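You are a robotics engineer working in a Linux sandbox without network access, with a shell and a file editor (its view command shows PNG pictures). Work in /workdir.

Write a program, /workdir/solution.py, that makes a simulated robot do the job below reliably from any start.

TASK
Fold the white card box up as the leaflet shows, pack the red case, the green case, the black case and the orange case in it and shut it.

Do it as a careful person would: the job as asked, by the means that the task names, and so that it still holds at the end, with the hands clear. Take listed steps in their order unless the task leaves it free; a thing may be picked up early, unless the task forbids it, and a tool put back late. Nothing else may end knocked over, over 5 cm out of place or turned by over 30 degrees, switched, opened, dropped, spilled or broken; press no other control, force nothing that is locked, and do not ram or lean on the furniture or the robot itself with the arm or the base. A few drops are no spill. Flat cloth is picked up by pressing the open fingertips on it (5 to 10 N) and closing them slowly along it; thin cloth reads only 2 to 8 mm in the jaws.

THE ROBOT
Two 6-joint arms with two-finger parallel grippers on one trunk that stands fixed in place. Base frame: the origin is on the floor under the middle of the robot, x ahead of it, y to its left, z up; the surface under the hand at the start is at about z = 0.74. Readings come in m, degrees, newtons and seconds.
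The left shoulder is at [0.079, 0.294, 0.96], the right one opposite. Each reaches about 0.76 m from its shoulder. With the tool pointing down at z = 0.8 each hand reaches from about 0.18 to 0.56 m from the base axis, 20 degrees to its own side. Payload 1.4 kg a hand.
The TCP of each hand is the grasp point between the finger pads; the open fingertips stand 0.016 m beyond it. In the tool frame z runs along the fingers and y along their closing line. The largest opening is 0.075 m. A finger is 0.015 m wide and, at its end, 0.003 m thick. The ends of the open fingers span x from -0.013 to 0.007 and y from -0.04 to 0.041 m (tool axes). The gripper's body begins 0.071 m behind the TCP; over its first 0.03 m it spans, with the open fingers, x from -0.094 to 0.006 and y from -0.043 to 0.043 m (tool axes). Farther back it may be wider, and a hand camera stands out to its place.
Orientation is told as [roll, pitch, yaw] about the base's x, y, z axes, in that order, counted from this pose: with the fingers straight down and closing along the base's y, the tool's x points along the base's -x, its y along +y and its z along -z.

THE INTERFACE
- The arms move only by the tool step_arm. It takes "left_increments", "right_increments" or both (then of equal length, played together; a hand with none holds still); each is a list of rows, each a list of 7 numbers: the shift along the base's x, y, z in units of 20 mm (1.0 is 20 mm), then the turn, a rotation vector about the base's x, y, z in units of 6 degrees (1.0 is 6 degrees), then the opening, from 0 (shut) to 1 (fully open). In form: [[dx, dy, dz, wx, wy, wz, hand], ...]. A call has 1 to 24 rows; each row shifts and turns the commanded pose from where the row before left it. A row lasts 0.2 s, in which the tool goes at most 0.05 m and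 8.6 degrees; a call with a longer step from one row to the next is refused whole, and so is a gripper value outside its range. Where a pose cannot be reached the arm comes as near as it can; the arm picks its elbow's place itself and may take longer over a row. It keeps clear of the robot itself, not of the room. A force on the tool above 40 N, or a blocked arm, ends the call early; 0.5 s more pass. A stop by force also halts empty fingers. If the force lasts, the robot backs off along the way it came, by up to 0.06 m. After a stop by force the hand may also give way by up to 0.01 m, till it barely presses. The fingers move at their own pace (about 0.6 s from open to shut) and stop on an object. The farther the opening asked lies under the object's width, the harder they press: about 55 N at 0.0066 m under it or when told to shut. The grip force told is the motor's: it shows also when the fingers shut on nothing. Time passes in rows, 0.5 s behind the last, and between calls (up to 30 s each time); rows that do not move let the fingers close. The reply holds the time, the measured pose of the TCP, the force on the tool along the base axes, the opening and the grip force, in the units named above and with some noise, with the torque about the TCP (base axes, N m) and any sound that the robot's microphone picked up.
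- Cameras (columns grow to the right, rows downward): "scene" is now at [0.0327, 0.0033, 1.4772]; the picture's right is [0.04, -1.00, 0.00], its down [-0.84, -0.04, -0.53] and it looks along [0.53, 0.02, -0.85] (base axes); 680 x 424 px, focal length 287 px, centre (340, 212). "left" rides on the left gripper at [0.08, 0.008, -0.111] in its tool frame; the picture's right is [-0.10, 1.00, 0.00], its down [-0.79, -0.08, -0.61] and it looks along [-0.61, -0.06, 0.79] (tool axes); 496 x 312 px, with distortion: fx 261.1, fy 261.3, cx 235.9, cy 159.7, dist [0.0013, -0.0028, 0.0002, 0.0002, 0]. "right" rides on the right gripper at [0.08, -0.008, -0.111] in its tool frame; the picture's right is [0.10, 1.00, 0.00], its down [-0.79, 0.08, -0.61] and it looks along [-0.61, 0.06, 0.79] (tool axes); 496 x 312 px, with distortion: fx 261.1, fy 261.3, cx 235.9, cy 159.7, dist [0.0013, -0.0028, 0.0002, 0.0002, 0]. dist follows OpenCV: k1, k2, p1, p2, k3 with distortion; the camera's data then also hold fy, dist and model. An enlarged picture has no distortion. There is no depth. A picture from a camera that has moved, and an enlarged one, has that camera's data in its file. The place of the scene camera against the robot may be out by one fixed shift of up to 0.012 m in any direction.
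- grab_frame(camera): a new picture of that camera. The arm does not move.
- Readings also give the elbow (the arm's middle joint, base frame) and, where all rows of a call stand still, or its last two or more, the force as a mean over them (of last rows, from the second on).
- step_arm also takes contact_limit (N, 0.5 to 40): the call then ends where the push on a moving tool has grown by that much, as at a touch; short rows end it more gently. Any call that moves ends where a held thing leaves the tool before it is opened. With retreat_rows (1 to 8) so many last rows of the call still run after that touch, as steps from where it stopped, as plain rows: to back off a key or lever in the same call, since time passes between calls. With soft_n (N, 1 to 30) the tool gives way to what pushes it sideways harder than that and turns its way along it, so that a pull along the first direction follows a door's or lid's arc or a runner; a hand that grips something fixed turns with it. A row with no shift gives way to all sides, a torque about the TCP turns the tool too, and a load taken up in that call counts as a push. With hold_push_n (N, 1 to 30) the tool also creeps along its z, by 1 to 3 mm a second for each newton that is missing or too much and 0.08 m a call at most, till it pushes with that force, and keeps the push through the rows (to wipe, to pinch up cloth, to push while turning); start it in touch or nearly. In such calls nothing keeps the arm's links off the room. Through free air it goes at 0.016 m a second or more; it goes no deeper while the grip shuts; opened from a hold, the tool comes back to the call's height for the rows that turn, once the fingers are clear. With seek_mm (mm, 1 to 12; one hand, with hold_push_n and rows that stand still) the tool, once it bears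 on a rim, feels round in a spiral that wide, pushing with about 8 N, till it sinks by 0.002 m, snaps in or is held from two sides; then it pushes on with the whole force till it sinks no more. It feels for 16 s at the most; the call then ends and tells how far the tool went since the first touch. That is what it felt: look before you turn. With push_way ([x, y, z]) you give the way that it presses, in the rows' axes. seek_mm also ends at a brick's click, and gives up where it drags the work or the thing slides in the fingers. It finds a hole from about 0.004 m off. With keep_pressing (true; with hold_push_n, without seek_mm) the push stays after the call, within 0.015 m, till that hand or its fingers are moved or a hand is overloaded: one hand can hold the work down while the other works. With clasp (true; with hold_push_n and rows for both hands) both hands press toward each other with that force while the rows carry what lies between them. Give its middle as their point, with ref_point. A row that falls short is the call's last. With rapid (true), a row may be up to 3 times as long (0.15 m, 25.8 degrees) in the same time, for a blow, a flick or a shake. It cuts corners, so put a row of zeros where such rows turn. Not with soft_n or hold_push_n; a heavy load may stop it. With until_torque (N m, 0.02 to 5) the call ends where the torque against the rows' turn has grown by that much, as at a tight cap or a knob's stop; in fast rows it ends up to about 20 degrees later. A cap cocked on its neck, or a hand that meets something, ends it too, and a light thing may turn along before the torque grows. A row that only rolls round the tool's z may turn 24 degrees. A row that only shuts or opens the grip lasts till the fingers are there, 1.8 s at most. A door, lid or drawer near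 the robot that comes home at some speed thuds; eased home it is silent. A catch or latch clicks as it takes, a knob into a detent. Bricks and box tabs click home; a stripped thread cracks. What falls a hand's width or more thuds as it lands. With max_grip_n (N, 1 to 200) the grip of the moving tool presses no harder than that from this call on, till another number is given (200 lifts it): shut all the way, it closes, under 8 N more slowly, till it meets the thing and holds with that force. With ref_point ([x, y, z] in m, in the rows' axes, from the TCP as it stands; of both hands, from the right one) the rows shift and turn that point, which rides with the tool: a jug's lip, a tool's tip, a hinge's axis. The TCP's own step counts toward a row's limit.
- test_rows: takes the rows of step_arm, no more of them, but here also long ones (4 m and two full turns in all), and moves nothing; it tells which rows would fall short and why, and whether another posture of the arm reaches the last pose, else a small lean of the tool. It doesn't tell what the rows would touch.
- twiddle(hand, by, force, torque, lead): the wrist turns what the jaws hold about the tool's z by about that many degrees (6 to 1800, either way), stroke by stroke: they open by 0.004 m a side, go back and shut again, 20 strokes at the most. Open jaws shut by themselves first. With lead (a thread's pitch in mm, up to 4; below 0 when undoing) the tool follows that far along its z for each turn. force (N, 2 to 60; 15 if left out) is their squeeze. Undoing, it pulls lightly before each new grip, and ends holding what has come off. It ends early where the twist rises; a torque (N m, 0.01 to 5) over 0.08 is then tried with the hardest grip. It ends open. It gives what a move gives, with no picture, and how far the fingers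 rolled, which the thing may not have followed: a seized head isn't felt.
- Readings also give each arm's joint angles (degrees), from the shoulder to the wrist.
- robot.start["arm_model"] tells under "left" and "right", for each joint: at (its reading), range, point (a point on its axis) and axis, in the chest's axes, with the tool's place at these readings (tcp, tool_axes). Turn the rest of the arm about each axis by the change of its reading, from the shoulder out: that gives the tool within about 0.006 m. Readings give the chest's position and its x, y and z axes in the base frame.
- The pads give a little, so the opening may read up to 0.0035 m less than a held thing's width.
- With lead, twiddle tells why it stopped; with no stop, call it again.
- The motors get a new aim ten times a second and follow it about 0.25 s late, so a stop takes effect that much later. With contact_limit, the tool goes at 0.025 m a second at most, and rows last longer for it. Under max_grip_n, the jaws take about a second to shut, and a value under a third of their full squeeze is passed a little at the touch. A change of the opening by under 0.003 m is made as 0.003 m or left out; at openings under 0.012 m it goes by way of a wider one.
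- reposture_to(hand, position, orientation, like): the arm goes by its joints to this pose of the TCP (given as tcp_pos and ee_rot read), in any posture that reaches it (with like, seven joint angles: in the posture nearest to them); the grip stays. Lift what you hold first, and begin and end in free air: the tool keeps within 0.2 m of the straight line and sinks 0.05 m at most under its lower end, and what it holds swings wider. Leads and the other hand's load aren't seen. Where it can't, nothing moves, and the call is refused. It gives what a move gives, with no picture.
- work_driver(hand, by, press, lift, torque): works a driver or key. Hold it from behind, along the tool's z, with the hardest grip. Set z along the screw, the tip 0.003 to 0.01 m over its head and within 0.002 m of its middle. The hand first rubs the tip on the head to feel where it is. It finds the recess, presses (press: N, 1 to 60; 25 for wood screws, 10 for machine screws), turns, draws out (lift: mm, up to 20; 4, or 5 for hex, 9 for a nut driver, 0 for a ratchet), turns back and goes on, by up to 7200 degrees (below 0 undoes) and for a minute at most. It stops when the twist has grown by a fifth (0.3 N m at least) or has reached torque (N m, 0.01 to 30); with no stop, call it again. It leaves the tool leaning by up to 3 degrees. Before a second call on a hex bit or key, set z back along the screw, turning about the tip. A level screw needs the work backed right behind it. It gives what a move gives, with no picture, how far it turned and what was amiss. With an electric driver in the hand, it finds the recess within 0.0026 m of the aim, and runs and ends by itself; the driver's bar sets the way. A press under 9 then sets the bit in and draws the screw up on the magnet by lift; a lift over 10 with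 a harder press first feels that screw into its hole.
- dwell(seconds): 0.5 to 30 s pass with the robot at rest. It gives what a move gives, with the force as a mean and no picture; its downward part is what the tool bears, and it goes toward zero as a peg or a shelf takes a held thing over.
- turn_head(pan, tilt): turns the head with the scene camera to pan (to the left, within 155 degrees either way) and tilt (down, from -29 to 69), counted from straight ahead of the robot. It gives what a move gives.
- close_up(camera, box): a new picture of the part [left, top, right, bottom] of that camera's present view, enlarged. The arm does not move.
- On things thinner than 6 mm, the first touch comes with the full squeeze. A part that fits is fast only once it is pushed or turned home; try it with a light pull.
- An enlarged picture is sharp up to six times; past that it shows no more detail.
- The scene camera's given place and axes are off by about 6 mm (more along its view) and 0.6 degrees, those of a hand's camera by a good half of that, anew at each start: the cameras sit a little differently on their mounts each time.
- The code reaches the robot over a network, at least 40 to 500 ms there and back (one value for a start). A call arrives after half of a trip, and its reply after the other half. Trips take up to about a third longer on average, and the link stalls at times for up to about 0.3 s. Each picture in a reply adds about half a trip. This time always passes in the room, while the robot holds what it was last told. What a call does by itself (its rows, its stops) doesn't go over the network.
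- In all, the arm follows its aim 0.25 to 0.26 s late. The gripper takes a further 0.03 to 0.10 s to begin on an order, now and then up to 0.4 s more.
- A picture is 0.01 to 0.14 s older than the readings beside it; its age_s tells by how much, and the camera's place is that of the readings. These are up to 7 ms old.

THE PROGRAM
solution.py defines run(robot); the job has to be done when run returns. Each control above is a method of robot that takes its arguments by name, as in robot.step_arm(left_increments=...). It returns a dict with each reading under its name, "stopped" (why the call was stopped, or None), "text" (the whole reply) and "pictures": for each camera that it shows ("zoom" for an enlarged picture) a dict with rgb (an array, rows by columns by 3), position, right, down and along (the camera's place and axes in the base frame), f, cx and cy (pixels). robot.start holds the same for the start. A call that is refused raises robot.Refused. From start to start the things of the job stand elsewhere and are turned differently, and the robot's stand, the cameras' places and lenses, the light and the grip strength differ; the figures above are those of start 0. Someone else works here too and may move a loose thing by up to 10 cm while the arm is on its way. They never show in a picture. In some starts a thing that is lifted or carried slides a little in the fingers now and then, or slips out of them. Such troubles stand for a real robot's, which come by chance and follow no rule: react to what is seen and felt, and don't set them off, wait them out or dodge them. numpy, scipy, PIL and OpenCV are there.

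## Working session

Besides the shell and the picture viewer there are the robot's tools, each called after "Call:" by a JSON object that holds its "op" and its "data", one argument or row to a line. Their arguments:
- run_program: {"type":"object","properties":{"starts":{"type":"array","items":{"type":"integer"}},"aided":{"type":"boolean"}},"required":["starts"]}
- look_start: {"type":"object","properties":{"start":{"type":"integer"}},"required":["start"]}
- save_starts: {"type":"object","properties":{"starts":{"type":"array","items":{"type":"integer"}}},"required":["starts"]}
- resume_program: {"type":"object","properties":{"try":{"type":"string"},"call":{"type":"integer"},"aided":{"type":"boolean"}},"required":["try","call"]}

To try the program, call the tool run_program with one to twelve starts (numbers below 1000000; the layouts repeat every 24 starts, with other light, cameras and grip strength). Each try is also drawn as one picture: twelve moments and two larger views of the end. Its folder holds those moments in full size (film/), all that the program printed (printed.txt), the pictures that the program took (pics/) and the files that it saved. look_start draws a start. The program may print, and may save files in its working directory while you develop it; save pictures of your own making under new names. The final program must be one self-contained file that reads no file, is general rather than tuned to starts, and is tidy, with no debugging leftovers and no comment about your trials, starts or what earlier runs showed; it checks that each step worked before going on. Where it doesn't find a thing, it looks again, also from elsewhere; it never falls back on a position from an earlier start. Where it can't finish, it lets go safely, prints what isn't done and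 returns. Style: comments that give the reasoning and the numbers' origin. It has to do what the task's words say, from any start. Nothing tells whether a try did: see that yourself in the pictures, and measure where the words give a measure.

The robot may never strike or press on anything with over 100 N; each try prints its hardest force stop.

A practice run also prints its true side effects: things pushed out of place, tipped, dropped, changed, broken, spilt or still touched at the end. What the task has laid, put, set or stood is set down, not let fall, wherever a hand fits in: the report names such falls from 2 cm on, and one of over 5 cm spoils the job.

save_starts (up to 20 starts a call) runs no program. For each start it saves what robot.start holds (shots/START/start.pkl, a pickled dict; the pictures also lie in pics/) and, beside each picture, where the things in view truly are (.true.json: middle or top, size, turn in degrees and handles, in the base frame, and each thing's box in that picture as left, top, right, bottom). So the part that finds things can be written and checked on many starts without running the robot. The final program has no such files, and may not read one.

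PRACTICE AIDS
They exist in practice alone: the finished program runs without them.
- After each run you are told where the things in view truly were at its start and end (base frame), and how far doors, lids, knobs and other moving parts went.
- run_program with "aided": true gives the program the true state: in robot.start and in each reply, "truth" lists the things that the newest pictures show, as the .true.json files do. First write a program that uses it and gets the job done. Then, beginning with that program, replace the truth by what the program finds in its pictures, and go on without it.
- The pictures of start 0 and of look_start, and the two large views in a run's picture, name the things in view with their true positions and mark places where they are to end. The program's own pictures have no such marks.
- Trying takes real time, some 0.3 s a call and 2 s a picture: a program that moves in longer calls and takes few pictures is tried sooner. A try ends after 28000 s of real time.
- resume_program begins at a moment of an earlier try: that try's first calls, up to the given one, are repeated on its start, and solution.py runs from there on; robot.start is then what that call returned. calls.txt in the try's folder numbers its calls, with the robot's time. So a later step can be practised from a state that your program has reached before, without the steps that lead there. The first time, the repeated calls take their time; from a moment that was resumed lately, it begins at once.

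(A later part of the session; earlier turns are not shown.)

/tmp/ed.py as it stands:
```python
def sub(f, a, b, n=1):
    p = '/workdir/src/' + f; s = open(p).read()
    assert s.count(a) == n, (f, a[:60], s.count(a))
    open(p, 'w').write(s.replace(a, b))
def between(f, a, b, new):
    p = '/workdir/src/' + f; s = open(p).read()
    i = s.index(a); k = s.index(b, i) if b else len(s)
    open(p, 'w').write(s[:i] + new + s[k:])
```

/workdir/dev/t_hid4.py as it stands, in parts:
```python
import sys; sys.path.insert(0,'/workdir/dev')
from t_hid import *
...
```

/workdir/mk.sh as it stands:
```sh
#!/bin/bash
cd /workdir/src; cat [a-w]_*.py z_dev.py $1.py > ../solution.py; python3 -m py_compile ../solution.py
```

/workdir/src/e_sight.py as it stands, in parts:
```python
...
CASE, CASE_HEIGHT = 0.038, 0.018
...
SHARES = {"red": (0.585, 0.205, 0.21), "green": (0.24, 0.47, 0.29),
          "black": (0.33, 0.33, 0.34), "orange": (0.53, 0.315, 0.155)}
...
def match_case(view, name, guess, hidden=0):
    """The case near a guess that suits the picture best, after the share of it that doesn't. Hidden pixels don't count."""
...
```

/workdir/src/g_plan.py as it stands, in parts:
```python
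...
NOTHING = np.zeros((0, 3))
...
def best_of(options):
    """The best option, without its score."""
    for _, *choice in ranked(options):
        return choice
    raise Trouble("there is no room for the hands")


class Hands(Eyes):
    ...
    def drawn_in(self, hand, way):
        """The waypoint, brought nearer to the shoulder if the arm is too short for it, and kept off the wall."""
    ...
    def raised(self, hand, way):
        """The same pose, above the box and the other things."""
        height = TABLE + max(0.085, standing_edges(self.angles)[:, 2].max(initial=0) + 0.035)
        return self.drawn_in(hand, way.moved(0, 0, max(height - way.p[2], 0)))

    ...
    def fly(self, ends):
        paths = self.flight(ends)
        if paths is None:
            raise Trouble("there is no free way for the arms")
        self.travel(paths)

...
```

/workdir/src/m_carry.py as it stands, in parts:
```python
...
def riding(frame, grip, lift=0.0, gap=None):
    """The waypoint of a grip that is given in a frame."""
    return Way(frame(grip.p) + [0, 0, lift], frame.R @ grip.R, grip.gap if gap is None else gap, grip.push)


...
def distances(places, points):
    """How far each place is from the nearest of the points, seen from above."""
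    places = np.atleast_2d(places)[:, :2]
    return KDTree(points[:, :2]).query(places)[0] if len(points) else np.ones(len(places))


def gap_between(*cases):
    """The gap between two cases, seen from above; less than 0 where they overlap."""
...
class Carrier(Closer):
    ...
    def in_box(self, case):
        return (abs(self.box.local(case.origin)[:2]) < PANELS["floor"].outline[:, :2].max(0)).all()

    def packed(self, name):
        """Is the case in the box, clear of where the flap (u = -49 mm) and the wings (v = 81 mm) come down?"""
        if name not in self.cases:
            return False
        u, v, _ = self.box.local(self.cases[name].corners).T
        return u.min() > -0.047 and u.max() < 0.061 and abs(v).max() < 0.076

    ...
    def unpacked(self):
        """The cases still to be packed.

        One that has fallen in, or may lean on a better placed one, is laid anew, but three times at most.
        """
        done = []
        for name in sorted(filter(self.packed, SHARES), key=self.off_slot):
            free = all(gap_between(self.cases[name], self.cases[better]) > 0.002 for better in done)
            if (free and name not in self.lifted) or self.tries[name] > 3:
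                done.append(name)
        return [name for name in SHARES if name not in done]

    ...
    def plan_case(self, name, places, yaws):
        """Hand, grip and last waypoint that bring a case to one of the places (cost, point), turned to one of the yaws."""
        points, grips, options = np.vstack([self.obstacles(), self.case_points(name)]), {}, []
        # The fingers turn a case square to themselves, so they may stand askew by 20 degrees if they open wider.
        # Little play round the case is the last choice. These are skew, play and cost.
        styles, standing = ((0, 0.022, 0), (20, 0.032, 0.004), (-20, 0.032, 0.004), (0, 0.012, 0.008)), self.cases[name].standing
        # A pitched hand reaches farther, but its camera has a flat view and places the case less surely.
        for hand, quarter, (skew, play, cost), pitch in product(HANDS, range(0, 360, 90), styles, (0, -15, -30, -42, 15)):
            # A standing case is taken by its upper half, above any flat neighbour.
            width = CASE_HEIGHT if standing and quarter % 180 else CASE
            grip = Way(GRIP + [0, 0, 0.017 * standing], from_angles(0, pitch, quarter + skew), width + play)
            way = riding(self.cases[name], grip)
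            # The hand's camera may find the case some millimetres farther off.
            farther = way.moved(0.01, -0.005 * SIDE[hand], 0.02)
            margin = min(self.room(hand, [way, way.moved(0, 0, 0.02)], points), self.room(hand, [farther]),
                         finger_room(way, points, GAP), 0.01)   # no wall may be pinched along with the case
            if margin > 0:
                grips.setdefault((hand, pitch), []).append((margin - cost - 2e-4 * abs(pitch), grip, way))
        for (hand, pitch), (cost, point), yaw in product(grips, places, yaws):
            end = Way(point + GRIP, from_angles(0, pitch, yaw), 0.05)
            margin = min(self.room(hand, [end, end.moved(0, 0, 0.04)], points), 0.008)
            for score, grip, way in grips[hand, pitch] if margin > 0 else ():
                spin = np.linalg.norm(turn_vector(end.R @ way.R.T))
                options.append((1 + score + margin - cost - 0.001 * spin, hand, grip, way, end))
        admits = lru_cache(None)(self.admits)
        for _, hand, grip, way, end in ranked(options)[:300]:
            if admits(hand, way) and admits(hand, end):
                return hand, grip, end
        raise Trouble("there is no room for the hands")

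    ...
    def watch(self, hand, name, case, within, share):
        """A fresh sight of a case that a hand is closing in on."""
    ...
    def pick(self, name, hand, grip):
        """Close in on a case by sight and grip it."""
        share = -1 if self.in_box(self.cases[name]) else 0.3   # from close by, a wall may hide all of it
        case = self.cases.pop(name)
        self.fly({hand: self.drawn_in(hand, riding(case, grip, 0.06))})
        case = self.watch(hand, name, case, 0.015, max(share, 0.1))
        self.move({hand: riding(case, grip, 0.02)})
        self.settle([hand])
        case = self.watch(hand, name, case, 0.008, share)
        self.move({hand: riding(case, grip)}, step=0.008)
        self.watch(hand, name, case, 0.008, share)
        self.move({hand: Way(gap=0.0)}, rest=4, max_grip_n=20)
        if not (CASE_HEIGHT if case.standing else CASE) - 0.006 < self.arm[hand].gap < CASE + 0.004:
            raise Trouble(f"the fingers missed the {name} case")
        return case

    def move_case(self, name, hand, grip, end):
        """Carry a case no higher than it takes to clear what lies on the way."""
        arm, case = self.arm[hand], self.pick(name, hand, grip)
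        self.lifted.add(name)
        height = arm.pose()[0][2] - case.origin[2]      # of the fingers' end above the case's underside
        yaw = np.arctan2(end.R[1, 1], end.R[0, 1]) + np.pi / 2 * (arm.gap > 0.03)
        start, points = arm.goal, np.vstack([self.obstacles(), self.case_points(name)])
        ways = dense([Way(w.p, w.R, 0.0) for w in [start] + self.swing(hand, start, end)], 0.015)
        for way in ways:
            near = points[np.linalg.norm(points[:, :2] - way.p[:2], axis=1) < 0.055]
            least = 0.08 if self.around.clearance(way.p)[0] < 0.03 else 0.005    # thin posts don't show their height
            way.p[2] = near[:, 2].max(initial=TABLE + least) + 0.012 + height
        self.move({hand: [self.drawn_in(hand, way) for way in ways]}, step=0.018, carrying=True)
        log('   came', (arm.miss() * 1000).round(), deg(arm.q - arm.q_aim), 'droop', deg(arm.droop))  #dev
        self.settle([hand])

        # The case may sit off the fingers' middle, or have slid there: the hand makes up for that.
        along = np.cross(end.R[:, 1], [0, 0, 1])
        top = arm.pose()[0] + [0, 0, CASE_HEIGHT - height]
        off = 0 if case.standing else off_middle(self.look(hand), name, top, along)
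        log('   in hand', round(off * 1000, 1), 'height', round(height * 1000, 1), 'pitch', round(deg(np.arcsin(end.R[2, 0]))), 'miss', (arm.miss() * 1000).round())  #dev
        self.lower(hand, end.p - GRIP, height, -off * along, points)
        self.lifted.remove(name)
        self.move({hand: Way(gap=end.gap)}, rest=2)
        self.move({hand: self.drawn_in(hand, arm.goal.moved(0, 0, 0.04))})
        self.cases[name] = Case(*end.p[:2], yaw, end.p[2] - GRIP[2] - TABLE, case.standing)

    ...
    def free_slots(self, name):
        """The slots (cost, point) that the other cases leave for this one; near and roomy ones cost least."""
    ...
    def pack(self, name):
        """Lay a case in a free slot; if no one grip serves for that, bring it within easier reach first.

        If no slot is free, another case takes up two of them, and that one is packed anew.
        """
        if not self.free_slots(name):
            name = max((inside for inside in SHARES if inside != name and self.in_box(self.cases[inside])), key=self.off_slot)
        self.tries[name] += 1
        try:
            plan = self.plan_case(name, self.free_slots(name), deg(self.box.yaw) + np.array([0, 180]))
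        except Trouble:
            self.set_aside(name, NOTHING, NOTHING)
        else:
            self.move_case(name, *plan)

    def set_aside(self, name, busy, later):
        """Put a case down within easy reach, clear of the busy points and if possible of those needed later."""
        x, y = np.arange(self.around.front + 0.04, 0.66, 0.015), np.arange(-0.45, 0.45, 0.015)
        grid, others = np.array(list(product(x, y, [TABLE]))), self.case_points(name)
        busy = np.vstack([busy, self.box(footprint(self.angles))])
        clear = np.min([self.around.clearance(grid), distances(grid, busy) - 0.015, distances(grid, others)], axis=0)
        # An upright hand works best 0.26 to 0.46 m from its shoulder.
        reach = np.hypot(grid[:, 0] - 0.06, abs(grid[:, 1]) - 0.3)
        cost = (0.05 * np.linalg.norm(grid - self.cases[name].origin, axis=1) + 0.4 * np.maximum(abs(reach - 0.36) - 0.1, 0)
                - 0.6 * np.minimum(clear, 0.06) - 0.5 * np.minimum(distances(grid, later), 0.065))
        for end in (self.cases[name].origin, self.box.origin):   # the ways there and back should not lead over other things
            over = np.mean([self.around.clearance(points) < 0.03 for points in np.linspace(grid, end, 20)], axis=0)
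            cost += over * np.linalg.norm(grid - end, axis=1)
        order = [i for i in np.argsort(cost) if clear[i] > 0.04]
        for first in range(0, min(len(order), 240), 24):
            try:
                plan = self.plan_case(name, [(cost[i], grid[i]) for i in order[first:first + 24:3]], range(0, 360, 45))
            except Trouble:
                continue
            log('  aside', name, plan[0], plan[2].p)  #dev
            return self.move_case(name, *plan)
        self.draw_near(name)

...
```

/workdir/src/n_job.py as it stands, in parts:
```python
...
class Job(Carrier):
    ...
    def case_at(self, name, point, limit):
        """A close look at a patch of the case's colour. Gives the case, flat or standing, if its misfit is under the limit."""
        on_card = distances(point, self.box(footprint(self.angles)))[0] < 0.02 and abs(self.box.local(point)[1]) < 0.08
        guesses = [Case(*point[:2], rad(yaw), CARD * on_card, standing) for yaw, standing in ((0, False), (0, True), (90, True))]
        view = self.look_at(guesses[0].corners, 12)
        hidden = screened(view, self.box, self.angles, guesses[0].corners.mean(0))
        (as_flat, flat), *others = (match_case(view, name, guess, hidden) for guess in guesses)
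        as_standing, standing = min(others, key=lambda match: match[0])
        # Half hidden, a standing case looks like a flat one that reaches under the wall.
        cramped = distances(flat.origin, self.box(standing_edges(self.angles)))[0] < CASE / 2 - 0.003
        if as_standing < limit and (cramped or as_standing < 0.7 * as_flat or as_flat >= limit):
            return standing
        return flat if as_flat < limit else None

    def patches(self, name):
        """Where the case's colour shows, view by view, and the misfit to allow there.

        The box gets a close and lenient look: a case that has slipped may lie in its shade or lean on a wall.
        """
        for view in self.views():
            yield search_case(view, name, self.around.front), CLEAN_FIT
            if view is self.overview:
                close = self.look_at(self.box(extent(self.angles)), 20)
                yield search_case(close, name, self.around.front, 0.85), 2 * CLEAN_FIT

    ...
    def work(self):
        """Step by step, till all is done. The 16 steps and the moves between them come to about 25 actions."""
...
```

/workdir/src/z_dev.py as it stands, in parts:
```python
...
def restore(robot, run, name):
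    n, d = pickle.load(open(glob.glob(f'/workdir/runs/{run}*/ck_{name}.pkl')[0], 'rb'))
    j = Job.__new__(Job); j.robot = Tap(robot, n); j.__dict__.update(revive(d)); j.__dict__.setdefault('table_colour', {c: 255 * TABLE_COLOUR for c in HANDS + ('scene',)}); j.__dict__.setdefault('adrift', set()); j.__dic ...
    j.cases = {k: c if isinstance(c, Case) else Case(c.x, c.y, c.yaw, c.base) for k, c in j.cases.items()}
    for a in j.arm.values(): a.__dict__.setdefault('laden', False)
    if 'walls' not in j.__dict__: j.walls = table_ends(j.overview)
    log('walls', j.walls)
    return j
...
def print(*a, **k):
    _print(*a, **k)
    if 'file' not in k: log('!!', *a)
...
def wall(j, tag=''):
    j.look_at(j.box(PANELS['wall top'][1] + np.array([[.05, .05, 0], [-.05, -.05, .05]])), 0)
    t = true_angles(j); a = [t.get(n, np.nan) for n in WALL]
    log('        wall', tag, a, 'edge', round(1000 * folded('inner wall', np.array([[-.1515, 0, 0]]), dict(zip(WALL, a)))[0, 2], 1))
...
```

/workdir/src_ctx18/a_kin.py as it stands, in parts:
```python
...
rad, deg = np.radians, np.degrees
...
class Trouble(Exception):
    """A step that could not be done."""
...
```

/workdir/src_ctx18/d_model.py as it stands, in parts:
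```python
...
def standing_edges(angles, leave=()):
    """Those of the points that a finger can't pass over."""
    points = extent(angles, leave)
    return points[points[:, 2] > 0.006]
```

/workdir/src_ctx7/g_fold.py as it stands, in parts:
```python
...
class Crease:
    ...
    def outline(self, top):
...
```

```bash
cd /workdir && L=$(grep -n '!!' runs/152_start20/log.txt | head -1 | cut -d: -f1); sed -n "$((L-12)),$((L+3))p" runs/152_start20/log.txt | cut -c1-220; echo ....; L=$(grep -n '!!' runs/152_start20/log.txt | sed -n 2p | cut -d: -f1); sed -n "$((L-25)),$((L+12))p" runs/152_start20/log.txt | cut -c1-200
```

```text
    fit orange  (0.5309, -0.3526, 17.0) 0.08
    fit orange standing (0.5232, -0.3474, 122.6) 0.26
    fit orange standing (0.5234, -0.3474, 123.0) 0.25
P1 call 65 t 81 cpu 9: ['left side'] 0
  plan 0.0286 left {'flip': -1, 'lean': 0}
  check 0.07
     ls l [45.  3.] miss [-1. -0. -1.] sh 0.0 -0.1 push [-12.6   1.3] gap 46.1
     ls l [45.  3.] miss [-1. -1. -3.] sh 0.0 -0.1 push [-12.7   1.3] gap 46.1
     ls l [45.  5.] miss [-1. -1. -2.] sh 0.0 -0.1 push [-12.8   1.8] gap 46.2
     ls l [45.  7.] miss [-1. -1. -1.] sh 0.0 -0.1 push [-12.8   1.9] gap 46.2
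STOP stopped in row 3 (right hand): the force on the tool passed its limit at 40 N (the readings are from after the stop); the commanded pose is now the me
   near [(5, 4, 100), (5, 7, 104), (5, 5, 105)] [array([ -6., 119.,   3.]), array([ -2., -27.,  11.])]
!! Trying again: a move was cut short: stopped in row 3 (right hand): the force on the tool passed its limit at 40 N (the readings are from after the stop); the commanded pose is now the measured one
   realigned left [-1.  3.  1.] [ 0.76 -0.08  0.1  -0.2   0.54  0.58]
   realigned right [-4.  0.  2.] [ 0.17 -0.41  0.77 -0.63  0.52 -0.38]
 s3 (0.4899, -0.0817, 33.4) [-1.8 -1.5  0.3] [0.07 0.07] ls=5
....
  check 0.05
 s10 (0.4101, 0.0005, 0.5) [-0.9 -0.8 -0.2] [0.02 0.04] ls=71 lfe=76 lbe=89 rs=69 rfe=76/73
P9 call 314 t 497 cpu 25: ['right back ear'] 0
  plan 0.04 right {'flip': 1, 'pitch': 0}
  check 0.02
 s11 (0.4101, 0.0003, 0.8) [-0.9 -1.   0. ] [0.02 0.04] ls=70 lfe=76 lbe=90 rs=71 rfe=76/73 rbe=90
P10 call 330 t 531 cpu 27: ['wall top'] 0
  plan 0.0243 right {'flip': -1, 'lean': 0}
  draw left [0.7  0.15 0.75] [ 0.69 -0.16 -0.71] [-0.69  0.16 -0.71] [42.55 -9.95 14.24] [ 0.37 -3.87  0.64]
[-3.62 -1.28 -4.91]
 s12 (0.4102, 0.0005, 0.6) [-0.8 -0.9 -0.2] [0.02 0.04] ls=70 lfe=76 lbe=89 rs=71 rfe=75/73 rbe=90
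    fit green  (0.5937, 0.1771, 17.8) 0.07
    fit green standing (0.5856, 0.1747, 18.1) 0.04
    fit green standing (0.5856, 0.1747, 18.4) 0.04
P11 call 344 t 560 cpu 31: ['wall top'] 0
  plan 0.0243 right {'flip': -1, 'lean': 0}
  aside green left [0.5  0.41 0.75]
  MOVE green left from [177. 172.   0.] standing to [ 99. 404.   7.] gripR [  0. -30.   0.]
    share 0.47
    fit green standing (0.5826, 0.1756, 20.1) 0.22
   seen green [0. 0.]
    share 0.0
    fit green standing (0.5817, 0.1754, 9.8) 0.32
    fit green standing (0.5884, 0.1641, 108.1) 0.4
   seen green None
!! Trying again: the green case has been moved
 s13 (0.4102, 0.0004, 0.7) [-0.8 -1.  -0.1] [0.02 0.04] ls=70 lfe=76 lbe=90 rs=71 rfe=75/73 rbe=90
    fit green  (0.5937, 0.1771, 18.0) 0.07
    fit green standing (0.5856, 0.1747, 18.3) 0.04
    fit green standing (0.5856, 0.1747, 18.2) 0.04
P12 call 361 t 583 cpu 34: ['wall top'] 0
  plan 0.0243 right {'flip': -1, 'lean': 0}
  aside green left [0.52 0.39 0.75]
  MOVE green left from [177. 172.   0.] standing to [114. 388.   7.] gripR [  0. -30.   0.]
    share 0.47
    fit green standing (0.5826, 0.1750, 10.5) 0.22
   seen green [0. 0.]
    share 0.0
```

```bash
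cd /workdir && for s in 14 23 12; do echo == $s; grep -E '^P|MOVE|DROP|TRUE|!!' runs/152_start$s/log.txt | sed -n '/DROP/,$p' | cut -c1-150 | head -42; done
```

```text
== 14
  DROP red [67.  7. 60.]
!! Trying again: practice drop
P18 call 625 t 919 cpu 46: ['red'] 1
  MOVE red left from [68.  9.  3.]  to [29. 30. 10.] gripR [0. 0. 0.]
P19 call 648 t 950 cpu 47: ['green'] 0
  MOVE green left from [ 340. -133.    0.]  to [ 29. -30.  10.] gripR [  0.   0. -90.]
!! Trying again: the green case has been moved
P20 call 665 t 965 cpu 49: ['green'] 1
  MOVE green left from [419. -78.   0.]  to [ 29. -30.  10.] gripR [  0.   0. -90.]
  DROP green [ 53. -47.  60.]
!! Trying again: practice drop
   TRUE green [53. -1. 22.] tilt 90 seen [55. -2. 22.]
P21 call 687 t 995 cpu 51: ['green'] 2
  MOVE green left from [55. -2.  3.] standing to [ 29. -30.  10.] gripR [ 0.  0. 90.]
   TRUE red [30. 35. 12.] tilt 0 seen [29. 30. 12.]
   TRUE green [ 29. -28.  22.] tilt 90 seen [ 31. -29.  22.]
P22 call 713 t 1025 cpu 52: ['black'] 0
  MOVE black right from [-254. -106.    0.]  to [-20. -30.  10.] gripR [   0.    0. -110.]
  DROP black [-70. -61.  61.]
!! Trying again: practice drop
   TRUE red [30. 35. 12.] tilt 0 seen [29. 30. 12.]
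   TRUE green [ 29. -28.  22.] tilt 90 seen [ 31. -29.  22.]
   TRUE black [-80. -72.  19.] tilt 90 seen [-79. -71.  22.]
P23 call 739 t 1058 cpu 55: ['black'] 1
  MOVE black left from [-79. -71.   3.] standing to [-20. -30.  10.] gripR [  0. -15. 180.]
   TRUE green [ 29. -27.  22.] tilt 90 seen [ 31. -29.  22.]
   TRUE black [-22. -29.  22.] tilt 90 seen [-20. -30.  22.]
P24 call 762 t 1091 cpu 57: ['orange'] 0
  MOVE orange right from [-252.   24.    0.]  to [-20.  30.  10.] gripR [  0.   0. -90.]
  DROP orange [-88.   8.  62.]
!! Trying again: practice drop
   TRUE green [ 29. -27.  22.] tilt 90 seen [ 31. -29.  22.]
   TRUE black [-22. -29.  22.] tilt 90 seen [-21. -30.  22.]
P25 call 788 t 1122 cpu 59: ['orange'] 1
  MOVE orange left from [-83.   3.   0.]  to [-20.  30.  10.] gripR [  0. -15. -90.]
   TRUE green [ 30. -27.  22.] tilt 90 seen [ 31. -29.  22.]
   TRUE black [-21. -29.  22.] tilt 90 seen [-20. -30.  22.]
P26 call 815 t 1153 cpu 60: ['lid'] 0
   TRUE red [30. 35. 12.] tilt 0 seen [29. 30. 12.]
   TRUE green [ 29. -27.  22.] tilt 90 seen [ 31. -29.  22.]
   TRUE black [-22. -29.  22.] tilt 90 seen [-20. -30.  22.]
P27 call 858 t 1226 cpu 64: [] 
== 23
  DROP red [56. 18. 60.]
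!! Trying again: practice drop
P19 call 689 t 1101 cpu 51: ['red'] 1
  MOVE red left from [57. 16.  3.]  to [29. 30. 10.] gripR [0. 0. 0.]
P20 call 710 t 1132 cpu 52: ['green'] 0
  MOVE green left from [368. -19.   0.]  to [ 29. -30.  10.] gripR [ 0.  0. 90.]
  DROP green [171. -67.  51.]
!! Trying again: practice drop
   TRUE green [162. -54.  22.] tilt 90 seen [161. -53.  22.]
P21 call 731 t 1160 cpu 54: ['green'] 1
  MOVE green left from [161. -53.   3.] standing to [ 29. -30.  10.] gripR [0. 0. 0.]
   TRUE green [ 29. -29.  22.] tilt 90 seen [ 29. -29.  22.]
P22 call 756 t 1194 cpu 55: ['black'] 0
  MOVE black right from [-247.   66.    0.]  to [-20.  30.  10.] gripR [   0.    0. -160.]
  DROP black [-20.  30.  62.]
!! Trying again: practice drop
   TRUE green [ 29. -29.  22.] tilt 90 seen [ 29. -29.  22.]
P23 call 779 t 1225 cpu 57: ['black'] 1
  MOVE black right from [-27.  27.   3.]  to [-20.  30.  10.] gripR [ 0.  0. 90.]
   TRUE green [ 30. -29.  22.] tilt 90 seen [ 29. -29.  22.]
P24 call 808 t 1260 cpu 59: ['orange'] 0
   TRUE green [ 30. -29.  22.] tilt 90 seen [ 29. -30.  22.]
P25 call 824 t 1287 cpu 62: ['orange'] 1
  MOVE orange right from [-206. -208.    0.]  to [-20. -30.  10.] gripR [  0. -30.   0.]
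  DROP orange [ -91. -101.   60.]
!! Trying again: practice drop
   TRUE green [ 30. -29.  22.] tilt 90 seen [ 29. -29.  22.]
P26 call 851 t 1324 cpu 64: ['orange'] 2
  MOVE orange right from [ -97. -100.    0.]  to [-20. -30.  10.] gripR [0. 0. 0.]
   TRUE green [ 30. -29.  22.] tilt 90 seen [ 29. -29.  22.]
P27 call 879 t 1365 cpu 66: ['lid'] 0
   TRUE green [ 30. -30.  22.] tilt 90 seen [ 29. -29.  22.]
P28 call 926 t 1448 cpu 69: [] 
!! The box is folded, packed and shut.
== 12
  DROP red [172.  -4.  23.]
!! Trying again: practice drop
   TRUE orange [341. -11.   9.] tilt 0 seen [347. -14.   9.]
P25 call 734 t 1253 cpu 67: ['red'] 1
  MOVE red left from [174.  -3.   3.]  to [ 29. -30.  10.] gripR [  0.   0. -90.]
   TRUE orange [341. -11.   9.] tilt 0 seen [347. -14.   9.]
P26 call 759 t 1288 cpu 69: ['green'] 0
  MOVE green left from [ 293. -122.    0.]  to [29. 30. 10.] gripR [0. 0. 0.]
  DROP green [152. -77.  53.]
!! Trying again: practice drop
   TRUE green [149. -61.  22.] tilt 90 seen [151. -61.  22.]
   TRUE orange [341. -11.   9.] tilt 0 seen [347. -14.   9.]
P27 call 781 t 1319 cpu 70: ['green'] 1
  MOVE green left from [151. -61.   3.] standing to [29. 30. 10.] gripR [  0. -15.   0.]
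   TRUE green [29. 33. 22.] tilt 90 seen [30. 32. 22.]
   TRUE orange [341. -11.   9.] tilt 0 seen [347. -14.   9.]
P28 call 807 t 1358 cpu 72: ['black'] 0
  MOVE black right from [-259.   92.    0.]  to [-20. -30.  10.] gripR [  0.   0. 180.]
  DROP black [-20. -30.  62.]
!! Trying again: practice drop
   TRUE green [29. 33. 22.] tilt 90 seen [30. 32. 22.]
   TRUE orange [341. -11.   9.] tilt 0 seen [347. -14.   9.]
P29 call 832 t 1398 cpu 74: ['black'] 1
  MOVE black right from [-20. -32.   3.]  to [-20. -30.  10.] gripR [  0. -15.  90.]
   TRUE green [29. 33. 22.] tilt 90 seen [30. 32. 22.]
   TRUE orange [341. -11.   9.] tilt 0 seen [347. -14.   9.]
P30 call 860 t 1434 cpu 76: ['orange'] 0
  MOVE orange left from [347. -14.   0.]  to [-20.  30.  10.] gripR [  0. -15.  90.]
  DROP orange [ 5. 14. 58.]
!! Trying again: practice drop
   TRUE green [29. 33. 22.] tilt 90 seen [31. 32. 22.]
   TRUE orange [-32.  18.  12.] tilt 180 seen [-30.  17.  12.]
P31 call 885 t 1468 cpu 78: ['orange'] 1
!! Trying again: there is no room for the hands
   TRUE green [29. 33. 22.] tilt 90 seen [31. 32. 22.]
   TRUE orange [-32.  18.  12.] tilt 180 seen [-30.  17.  12.]
P32 call 891 t 1468 cpu 81: ['orange'] 2
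!! Trying again: there is no room for the hands
   TRUE green [29. 33. 22.] tilt 90 seen [31. 32. 22.]
   TRUE orange [-32.  18.  12.] tilt 180 seen [-30.  17.  12.]
P33 call 897 t 1468 cpu 85: ['orange'] 3
!! Trying again: there is no room for the hands
```

```bash
cd /workdir && sed -n 55,75p src/g_plan.py && grep -n "def ranked" -A8 src/*.py && grep -n "def best_of" -A8 src/*.py
```

```text
    for _, *choice in ranked(options):
        return choice
    raise Trouble("there is no room for the hands")


class Hands(Eyes):
    """Moves from place to place, and the hold on the box."""

    def __init__(self, robot):
        super().__init__(robot)
        self.box, self.angles, self.cases, self.around = None, dict.fromkeys(PANELS, 0.0), {}, None
        self.walls = dict.fromkeys(HANDS, 0.45)     # free room on each side; till it is seen, the arms' own width
        self.tries = Counter()                      # how often each step has been begun
        self.used = Counter()                       # and how often the present one with each pose of the hand
        self.lifted = set()                         # cases that have been taken up and not yet set down
        self.wary = 0.0                             # margin added for a place that the box has yet to be brought to

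    def balls(self, hand, *ways):
        """Centres and radii of balls round the arm at these waypoints, the fingers' ends left out.

        There are two sets of centres: the true pose, and the command, which lies beyond it under
src/g_plan.py:45:def ranked(options, least=0):
src/g_plan.py-46-    """The options whose first entry, a score, is above least; the best first.
src/g_plan.py-47-
src/g_plan.py-48-    Scores are margins in metres, less small costs for awkward poses that only decide between near equals.
src/g_plan.py-49-    """
src/g_plan.py-50-    return sorted((option for option in options if option[0] > least), key=lambda option: -option[0])
src/g_plan.py-51-
src/g_plan.py-52-
src/g_plan.py-53-def best_of(options):
src/g_plan.py:53:def best_of(options):
src/g_plan.py-54-    """The best option, without its score."""
src/g_plan.py-55-    for _, *choice in ranked(options):
src/g_plan.py-56-        return choice
src/g_plan.py-57-    raise Trouble("there is no room for the hands")
src/g_plan.py-58-
src/g_plan.py-59-
src/g_plan.py-60-class Hands(Eyes):
src/g_plan.py-61-    """Moves from place to place, and the hold on the box."""
```

```bash
cd /workdir && cat > /tmp/e2.py <<'E'
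import sys; sys.path.insert(0,'/workdir/dev')
from ed import *
between('n_job.py','        (as_flat, flat), *others','    def patches','''        matches = [match_case(view, name, guess, hidden) for guess in guesses]
        options = [(2 - wrong - self.doubt(name, case), case) for wrong, case in matches if wrong < limit]
        return best_of(options)[0] if options else None

    def doubt(self, name, case):
        """What counts against a case beyond its misfit: from some sides, a standing and a flat one have the same outline.

        The flat one is likelier, unless it would reach under a wall. Neither is likely where a hand has just sought it in vain.
        """
        sought = self.sought.get(name)
        in_vain = sought is not None and sought.standing == case.standing and np.linalg.norm(sought.origin - case.origin) < 0.004
        cramped = distances(case.origin, self.box(standing_edges(self.angles)))[0] < CASE / 2 - 0.003
        return (0.07 if case.standing else 0.3 * cramped) + 0.4 * in_vain

''')
sub('g_plan.py','''        self.lifted = set()  ''','''        self.sought = {}                            # cases as they seemed to lie, from a hand's approach till its grip
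        self.lifted = set()  ''')
sub('m_carry.py','''        self.fly({hand: self.drawn_in(hand, riding(case, grip, 0.06))})
        case = self.watch(''','''        self.fly({hand: self.drawn_in(hand, riding(case, grip, 0.06))})
        self.sought[name] = case
        case = self.watch(''')
sub('m_carry.py','''            raise Trouble(f"the fingers missed the {name} case")
        return case''','''            raise Trouble(f"the fingers missed the {name} case")
        del self.sought[name]
        self.lifted.add(name)
        return case''')
sub('m_carry.py','''        self.lifted.add(name)
        height =''','''        height =''')
sub('m_carry.py','''        """The cases still to be packed.

''','''        """The cases still to be packed, those that are in the box already first.

''')
sub('m_carry.py','''        return [name for name in SHARES if name not in done]''','''        return sorted((name for name in SHARES if name not in done), key=lambda name: name not in self.contents())''')
sub('m_carry.py','''    def packed(self, name):''','''    def contents(self):
        return [name for name, case in self.cases.items() if self.in_box(case)]

    def packed(self, name):''')
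between('m_carry.py','        If no slot is free, another case','    def set_aside','''        If no slot is free, another case takes up two of them, and that one is packed anew.
        If the case is hemmed in, its neighbour comes out for a while.
        """
        if not self.free_slots(name):
            name = max(set(self.contents()) - {name}, key=self.off_slot)
        self.tries[name] += 1
        try:
            plan = self.plan_case(name, self.free_slots(name), deg(self.box.yaw) + np.array([0, 180]))
        except Trouble:
            gaps = [(gap_between(self.cases[name], self.cases[beside]), beside) for beside in self.contents() if beside != name]
            if name in self.contents():
                name = min(gaps + [(0.02, name)])[1]
            self.set_aside(name, NOTHING, NOTHING)
        else:
            self.move_case(name, *plan)

''')
sub('z_dev.py',"j.__dict__.setdefault('lifted', set());","j.__dict__.setdefault('lifted', set()); j.__dict__.setdefault('sought', {});")
E
python3 /tmp/e2.py && cat src/x1.py src/x2.py src/x3.py; ls runs/152_start12/ck_3*; grep -n '^P31' runs/152_start12/log.txt
```

```text
FIRST = 0.055; CHECK = False
def run(robot):
    global PEEK, STOP
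    PEEK = ('front wall',)
    STOP = lambda j, steps: steps and steps[0] in WALL and j.tries[steps[0]] > 0
    j = restore(robot, '136_start1007', 12)
    try: j.work()
    except Stop: pass
PEEK = ('front wall', 'back wall')
def run(robot):
    global STOP
    STOP = lambda j, steps: steps[0] == 'right wing' or j.tries[steps[0]] > 3
    try: _run(Tap(robot))
    except Stop: pass
def run(robot):
    r = Tap(robot); j = Job(r); L, Rt = j.arm['left'], j.arm['right']
    def st(tag):
        d = r.dwell(seconds=0.6)
        for a in j.arm.values(): a.read(d)
        log(tag, 'R force', Rt.force, Rt.told[0].round(4).tolist(), 'L', L.force, L.told[0].round(4).tolist())
    j.travel({'right': Way((0.27, -0.16, 0.80), DOWN, 0), 'left': Way((0.33, 0.42, 0.78), DOWN, 0)})
    j.move({'right': [Way((0.27, -0.16, 0.742)), Way((0.27, -0.16, 0.74), push=(0, 0, -22))]}, step=0.005); st('pressed')
    j.adrift.add('left'); j.realign(); st('left repostured')
    d = r.step_arm(left_increments=[[0, 0, 2, 0, 0, 0, 0]] * 12); log(d['stopped'], d['text'][:300]); st('left out of reach')
    j.adrift.add('left'); j.realign(); st('left repostured')
    d = r.step_arm(left_increments=[[0, 0, -.4, 0, 0, 0, 0]] * 14, contact_limit=6); log(d['stopped'], d['text'][:300]); st('left contact')
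    r.step_arm(right_increments=[[0, 0, 1, 0, 0, 0, 0]] * 5); st('right up 100')
runs/152_start12/ck_3.pkl
runs/152_start12/ck_30.pkl
runs/152_start12/ck_31.pkl
runs/152_start12/ck_32.pkl
runs/152_start12/ck_33.pkl
runs/152_start12/ck_34.pkl
runs/152_start12/ck_35.pkl
runs/152_start12/ck_36.pkl
runs/152_start12/ck_37.pkl
runs/152_start12/ck_38.pkl
478:P31 call 885 t 1468 cpu 78: ['orange'] 1
```

```bash
cd /workdir && cat > src/x1.py <<'E'
def run(robot):
    j = restore(robot, '152_start12', 31)
    j.work()
E
./mk.sh x1
```

```text
(no output)
```

Call:
{"op": "resume_program", "data": {
  "try": "152_start12",
  "call": 885,
  "aided": true
}}

```text
start 12: the program crashed; ended at 1508 s after 38 calls; force stops 0; side effects: orange case was let fall 3 cm into its place; picture: runs/153_start12/film.png
truly, at the start (base frame, m): white card box middle [0.396, 0.11, 0.741], turned -106.0 degrees; red case middle [0.34, 0.422, 0.749], turned 156.0 degrees; white card box inside top [0.398, 0.11, 0.743], turned -106.0 degrees; green case middle [0.551, 0.263, 0.749], turned -169.0 degrees; black case middle [0.567, -0.113, 0.749], turned 18.0 degrees; orange case middle [0.271, -0.05, 0.749], turned -61.0 degrees; pressure plate middle [0.325, -0.4, 0.744], turned -90.0 degrees; thumb nut middle [0.34, -0.515, 0.747], turned -90.0 degrees; mould clamp middle [0.46, -0.4, 0.776], turned -90.0 degrees; pink mould half middle [0.43, -0.545, 0.748], turned -90.0 degrees; white card box left front ear middle [0.344, 0.238, 0.741], turned to -0.0 degrees (shut 90.0, open 0.0); stout brass core middle [0.34, -0.29, 0.751], turned -90.0 degrees; thumb nut middle [0.34, -0.58, 0.747], turned -90.0 degrees; white card box inner wall middle [0.269, 0.147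, 0.741], turned to 0.0 degrees (shut 90.0, open 0.0); white card box wall top middle [0.292, 0.141, 0.741], turned to -0.0 degrees (shut 90.0, open 0.0); white card box front wall middle [0.316, 0.134, 0.741], turned to -0.0 degrees (shut 90.0, open 0.0)
truly, at the end (base frame, m): white card box middle [0.383, 0.043, 0.741], turned -3.0 degrees; red case middle [0.413, 0.073, 0.752], turned 87.0 degrees; white card box inside top [0.383, 0.044, 0.743], turned -3.0 degrees; green case middle [0.353, 0.074, 0.762], turned -93.0 degrees; black case middle [0.412, 0.021, 0.752], turned 176.0 degrees; orange case middle [0.365, 0.013, 0.752], turned 86.0 degrees; pressure plate middle [0.325, -0.4, 0.744], turned -90.0 degrees; stout brass core middle [0.34, -0.29, 0.751], turned -90.0 degrees; thumb nut middle [0.34, -0.515, 0.747], turned -90.0 degrees; white card box lid flap middle [0.395, 0.272, 0.754], turned to 47.1 degrees (shut 90.0, open 0.0); slim brass core middle [0.34, -0.23, 0.751], turned -90.0 degrees; white card box left lid wing middle [0.31, 0.21, 0.757], turned to 91.3 degrees (shut 90.0, open 0.0); mould clamp middle [0.46, -0.4, 0.776], turned -90.0 degrees; thumb nut middle [0.34, -0.58, 0.747], turned -90.0 degrees; yellow mould half middle [0.43, -0.26, 0.748], turned -90.0 degrees; pink mould half middle [0.43, -0.545, 0.748], turned -90.0 degrees
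truly, parts that move: white card box left front ear turns from 90 (shut) to 0 (open) degrees: -0 at the start, -0 to 138.6 on the way, 89.5 at the end; white card box inner wall turns from 90 (shut) to 0 (open) degrees: 0 at the start, 0 to 108.5 on the way, 96.7 at the end; white card box wall top turns from 90 (shut) to 0 (open) degrees: -0 at the start, -0 to 97.7 on the way, 82.2 at the end; white card box front wall turns from 90 (shut) to 0 (open) degrees: -0 at the start, -0 to 90.8 on the way, 89.3 at the end; white card box left side turns from 90 (shut) to 0 (open) degrees: 0 at the start, 0 to 127.9 on the way, 88.6 at the end; white card box back wall turns from 90 (shut) to 0 (open) degrees: -0 at the start, -0.2 to 0.9 on the way, 0 at the end; white card box right side turns from 90 (shut) to 0 (open) degrees: 0 at the start, 0 to 133.8 on the way, 88.6 at the end; white card box right front ear turns from 90 (shut) to 0 (open) degrees: -0 at the start, -0 to 139.7 on the way, 89.5 at the end
Trying again: there is no room for the hands
Trying again: there is no room for the hands
Trying again: there is no room for the hands
Trying again: there is no room for the hands
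Trying again: there is no room for the hands
Trying again: there is no room for the hands
Trying again: there is no room for the hands
Traceback (most recent call last):
  File "solution.py", line 2769, in run
    j.work()
    ~~~~~~^^
  File "solution.py", line 2653, in work
    raise Trouble("more tries bring no progress")
<run_path>.Trouble: more tries bring no progress
```

```bash
cd /workdir && sed -n 20,43p src/g_plan.py; grep -n "def room" -A32 src/g_plan.py; grep -n "def obstacles" -A10 src/g_plan.py; tail -20 runs/153_start12/log.txt | cut -c1-160
```

```text
    return (np.linalg.norm(a[0][:, :, None] - b[0][:, None], axis=3) - a[1][:, None] - b[1]).min()


def finger_room(way, points, stroke=0.0):
    """About how far the nearest of these points is from the hand, by the gripper's given sizes.

    With a stroke, the space that each finger sweeps in shutting by so much counts too.
    """
    if len(points) == 0:
        return 1.0
    x, y, z = ((points - way.p) @ way.R).T
    y, back = abs(y) - way.gap / 2, -z
    thickness = np.interp(back, [0, 0.028, 0.08], [0.002, 0.007, 0.025])
    finger = np.max([z, x - 0.007, (-0.005 - back - x) * 0.7, -0.09 - x, y - thickness, -y - stroke], axis=0)
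    body = np.max([0.085 - back, x - 0.01, -0.096 - x, y - 0.04], axis=0)
    camera = np.linalg.norm(np.c_[x - 0.08, y + way.gap / 2, z + 0.127], axis=1) - 0.026
    return min(finger.min(), body.min(), camera.min())


def tool_at(point, R, gap=0.0, finger=0, push=(0, 0, 0)):
    """The waypoint that puts the lowest corner of a fingertip (0: of both, shut) at a point."""
    corner = np.array([-0.006 * np.clip(R[2, 0] / 0.1, -1, 1), finger * gap / 2, 0])
    return Way(point - R @ corner, R, gap, push)

94:    def room(self, hand, ways, points=NOTHING, above=0.025):
95-        """The least margin (m) to joint limits, the robot's plate, the wall, these points, and a height above the table."""
96-        least = min(self.arm[hand].spare(w.p, w.R) - 2 for w in ways) * 0.002   # a degree counts as 2 mm
97-        for way in ways:
98-            if least < self.wary:
99-                break
100-            centres, radii = self.balls(hand, way)
101-            # The plate that carries the shoulders reaches out to x = 0.155 and up to z = 0.895.
102-            plate = np.hypot(np.maximum(centres[..., 0] - 0.155, 0), np.maximum(centres[..., 2] - 0.895, 0)) - radii
103-            table = (centres[0, :, 2] - radii)[:4] - TABLE - above
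104-            wall = self.off_wall(hand, centres, radii)
105-            least = min(least, plate.min(), table.min(), wall, finger_room(way, points) + self.wary)
106-        return least - self.wary
107-
108-    def off_wall(self, hand, centres, radii):
109-        return self.walls[hand] - 0.025 - (centres[0, :, 1] * SIDE[hand] + radii).max()
110-
111-    def berth(self, hand):
112-        """Where a hand waits, out of the head camera's way."""
113-        return Way((0.27, min(0.4, self.walls[hand] - 0.12) * SIDE[hand], 0.93), DOWN, self.arm[hand].goal.gap)
114-
115-    def obstacles(self, leave=(), changes={}):
116-        """Points on what stands up of the box, and on the other things near it."""
117-        near = self.around.points[np.linalg.norm(self.around.points - self.box.origin, axis=1) < 0.42]
118-        return np.vstack([self.box(standing_edges({**self.angles, **changes}, leave)), near])
119-
120-    def swing(self, hand, a, b):
121-        """Waypoints from a to b with the joints turning evenly."""
122-        arm = self.arm[hand]
123-        qa, qb = arm.joints(a.p, a.R), arm.joints(b.p, b.R)
124-        if qa is None or qb is None:
125-            return [b]
126-        count = int(deg(abs(qb - qa).max()) / 4) + 1
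115:    def obstacles(self, leave=(), changes={}):
116-        """Points on what stands up of the box, and on the other things near it."""
117-        near = self.around.points[np.linalg.norm(self.around.points - self.box.origin, axis=1) < 0.42]
118-        return np.vstack([self.box(standing_edges({**self.angles, **changes}, leave)), near])
119-
120-    def swing(self, hand, a, b):
121-        """Waypoints from a to b with the joints turning evenly."""
122-        arm = self.arm[hand]
123-        qa, qb = arm.joints(a.p, a.R), arm.joints(b.p, b.R)
124-        if qa is None or qb is None:
125-            return [b]
    fit black  (0.4126, 0.0207, -0.6) 0.22
    fit black standing (0.4059, 0.0201, 164.9) 0.35
    fit black standing (0.4060, 0.0201, 166.7) 0.36
P37 call 915 t 0 cpu 21: ['orange'] 6
!! Trying again: there is no room for the hands
 s39 (0.3842, 0.0438, 87.2) [1.2 0.8 0.2] [0. 0.] fw=90 wt=90 iw=90 flap=42/47 ls=90 lfe=90 lbe=90 lw=93 rs=90 rfe=90 rbe=90 rw=95
    share 1.0
    fit green standing (0.3540, 0.0759, 85.7) 0.1
    fit black  (0.4126, 0.0207, -0.7) 0.21
    fit black standing (0.4059, 0.0202, 167.8) 0.35
    fit black standing (0.4061, 0.0201, 167.0) 0.36
P38 call 919 t 0 cpu 25: ['orange'] 7
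!! Trying again: there is no room for the hands
 s40 (0.3842, 0.0438, 87.2) [1.2 0.8 0.2] [0. 0.] fw=90 wt=90 iw=90 flap=43/47 ls=90 lfe=90 lbe=90 lw=93 rs=90 rfe=90 rbe=90 rw=95
    share 1.0
    fit green standing (0.3541, 0.0759, 85.7) 0.1
    fit black  (0.4126, 0.0207, -0.8) 0.22
    fit black standing (0.4059, 0.0202, 168.0) 0.36
    fit black standing (0.4060, 0.0201, 166.4) 0.37
P39 call 923 t 0 cpu 28: ['orange'] 8
```

```bash
cd /workdir && cat > /tmp/e3.py <<'E'
import sys; sys.path.insert(0,'/workdir/dev')
from ed import *
between('m_carry.py','            gaps = [(gap_between(self.cases[name], self.cases[beside]), beside)','        else:\n            self.move_case(name, *plan)','''            nearest = sorted(self.contents(), key=lambda beside: gap_between(self.cases[name], self.cases[beside]))
            self.set_aside(nearest[(self.tries[name] - 1) % len(nearest)] if name in nearest else name, NOTHING, NOTHING)
''')
sub('m_carry.py',"If the case is hemmed in, its neighbour comes out for a while.","If the case is hemmed in, its neighbours come out for a while, one after another.")
sub('m_carry.py','''        styles, standing = ((0, 0.022, 0), (20, 0.032, 0.004), (-20, 0.032, 0.004), (0, 0.012, 0.008)), self.cases[name].standing
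''','''        styles = (0, 0.022, 0), (20, 0.032, 0.004), (-20, 0.032, 0.004), (0, 0.012, 0.012), (0, 0.006, 0.03)
        standing = self.cases[name].standing
''')
E
python3 /tmp/e3.py && cat > src/x1.py <<'E'
def run(robot):
    j = restore(robot, '152_start12', 31)
    try: j.work()
    except Trouble as t: print('gave up', t)
E
./mk.sh x1
```

```text
(no output)
```

Call:
{"op": "resume_program", "data": {
  "try": "152_start12",
  "call": 885,
  "aided": true
}}

```text
start 12: the program ran to its end; ended at 1581 s after 61 calls; force stops 0; side effects: none; picture: runs/154_start12/film.png
truly, at the start (base frame, m): white card box middle [0.396, 0.11, 0.741], turned -106.0 degrees; red case middle [0.34, 0.422, 0.749], turned 156.0 degrees; white card box inside top [0.398, 0.11, 0.743], turned -106.0 degrees; green case middle [0.551, 0.263, 0.749], turned -169.0 degrees; black case middle [0.567, -0.113, 0.749], turned 18.0 degrees; orange case middle [0.271, -0.05, 0.749], turned -61.0 degrees; pressure plate middle [0.325, -0.4, 0.744], turned -90.0 degrees; thumb nut middle [0.34, -0.515, 0.747], turned -90.0 degrees; mould clamp middle [0.46, -0.4, 0.776], turned -90.0 degrees; pink mould half middle [0.43, -0.545, 0.748], turned -90.0 degrees; white card box left front ear middle [0.344, 0.238, 0.741], turned to -0.0 degrees (shut 90.0, open 0.0); stout brass core middle [0.34, -0.29, 0.751], turned -90.0 degrees; thumb nut middle [0.34, -0.58, 0.747], turned -90.0 degrees; white card box inner wall middle [0.269, 0.147, 0.741], turned to 0.0 degrees (shut 90.0, open 0.0); white card box wall top middle [0.292, 0.141, 0.741], turned to -0.0 degrees (shut 90.0, open 0.0); white card box front wall middle [0.316, 0.134, 0.741], turned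 to -0.0 degrees (shut 90.0, open 0.0)
truly, at the end (base frame, m): white card box middle [0.383, 0.041, 0.742], turned -3.0 degrees; red case middle [0.413, 0.071, 0.752], turned 87.0 degrees; white card box inside top [0.383, 0.043, 0.743], turned -3.0 degrees; green case middle [0.353, 0.073, 0.762], turned 105.0 degrees; black case middle [0.413, 0.019, 0.752], turned 178.0 degrees; orange case middle [0.353, 0.023, 0.752], turned 87.0 degrees; pressure plate middle [0.325, -0.4, 0.744], turned -90.0 degrees; stout brass core middle [0.34, -0.29, 0.751], turned -90.0 degrees; thumb nut middle [0.34, -0.515, 0.747], turned -90.0 degrees; slim brass core middle [0.34, -0.23, 0.751], turned -90.0 degrees; mould clamp middle [0.46, -0.4, 0.776], turned -90.0 degrees; thumb nut middle [0.34, -0.58, 0.747], turned -90.0 degrees; yellow mould half middle [0.43, -0.26, 0.748], turned -90.0 degrees; pink mould half middle [0.43, -0.545, 0.748], turned -90.0 degrees; brass sprue bush middle [0.52, -0.26, 0.762], turned -90.0 degrees; bush block middle [0.52, -0.26, 0.75], turned -90.0 degrees
truly, parts that move: white card box left front ear turns from 90 (shut) to 0 (open) degrees: -0 at the start, -0 to 90.9 on the way, 89.5 at the end; white card box inner wall turns from 90 (shut) to 0 (open) degrees: 0 at the start, 0 to 96.7 on the way, 84.1 at the end; white card box wall top turns from 90 (shut) to 0 (open) degrees: -0 at the start, -0 to 95 on the way, 95 at the end; white card box front wall turns from 90 (shut) to 0 (open) degrees: -0 at the start, -0 to 90.6 on the way, 89.3 at the end; white card box lid flap turns from 90 (shut) to 0 (open) degrees: 47.1 at the start, 41.4 to 111 on the way, 84 at the end; white card box left lid wing turns from 90 (shut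) to 0 (open) degrees: 91.3 at the start, 91.3 to 91.3 on the way, 91.3 at the end; white card box left side turns from 90 (shut) to 0 (open) degrees: 88.6 at the start, 88.6 to 89.5 on the way, 89.5 at the end; white card box left back ear turns from 90 (shut) to 0 (open) degrees: 89.3 at the start, 89.3 to 90.2 on the way, 89.3 at the end
```

```bash
cd /workdir && cat > /tmp/e4.py <<'E'
import sys; sys.path.insert(0,'/workdir/dev')
from ed import *
between('m_carry.py','        # The fingers turn a case square to themselves','        # A pitched hand reaches farther','''        # Skew, play and cost: the fingers turn a case square to themselves, so they may stand askew if they open wider.
        styles, standing = [(0, 0.022, 0), (20, 0.032, 0.004), (-20, 0.032, 0.004)], self.cases[name].standing
        if name in self.lifted or name in self.contents():      # it may have come to lie in a tight spot
            styles += [(0, 0.012, 0.012), (0, 0.006, 0.03)]
''')
E
python3 /tmp/e4.py && ./mk.sh x4
```

```text
(no output)
```

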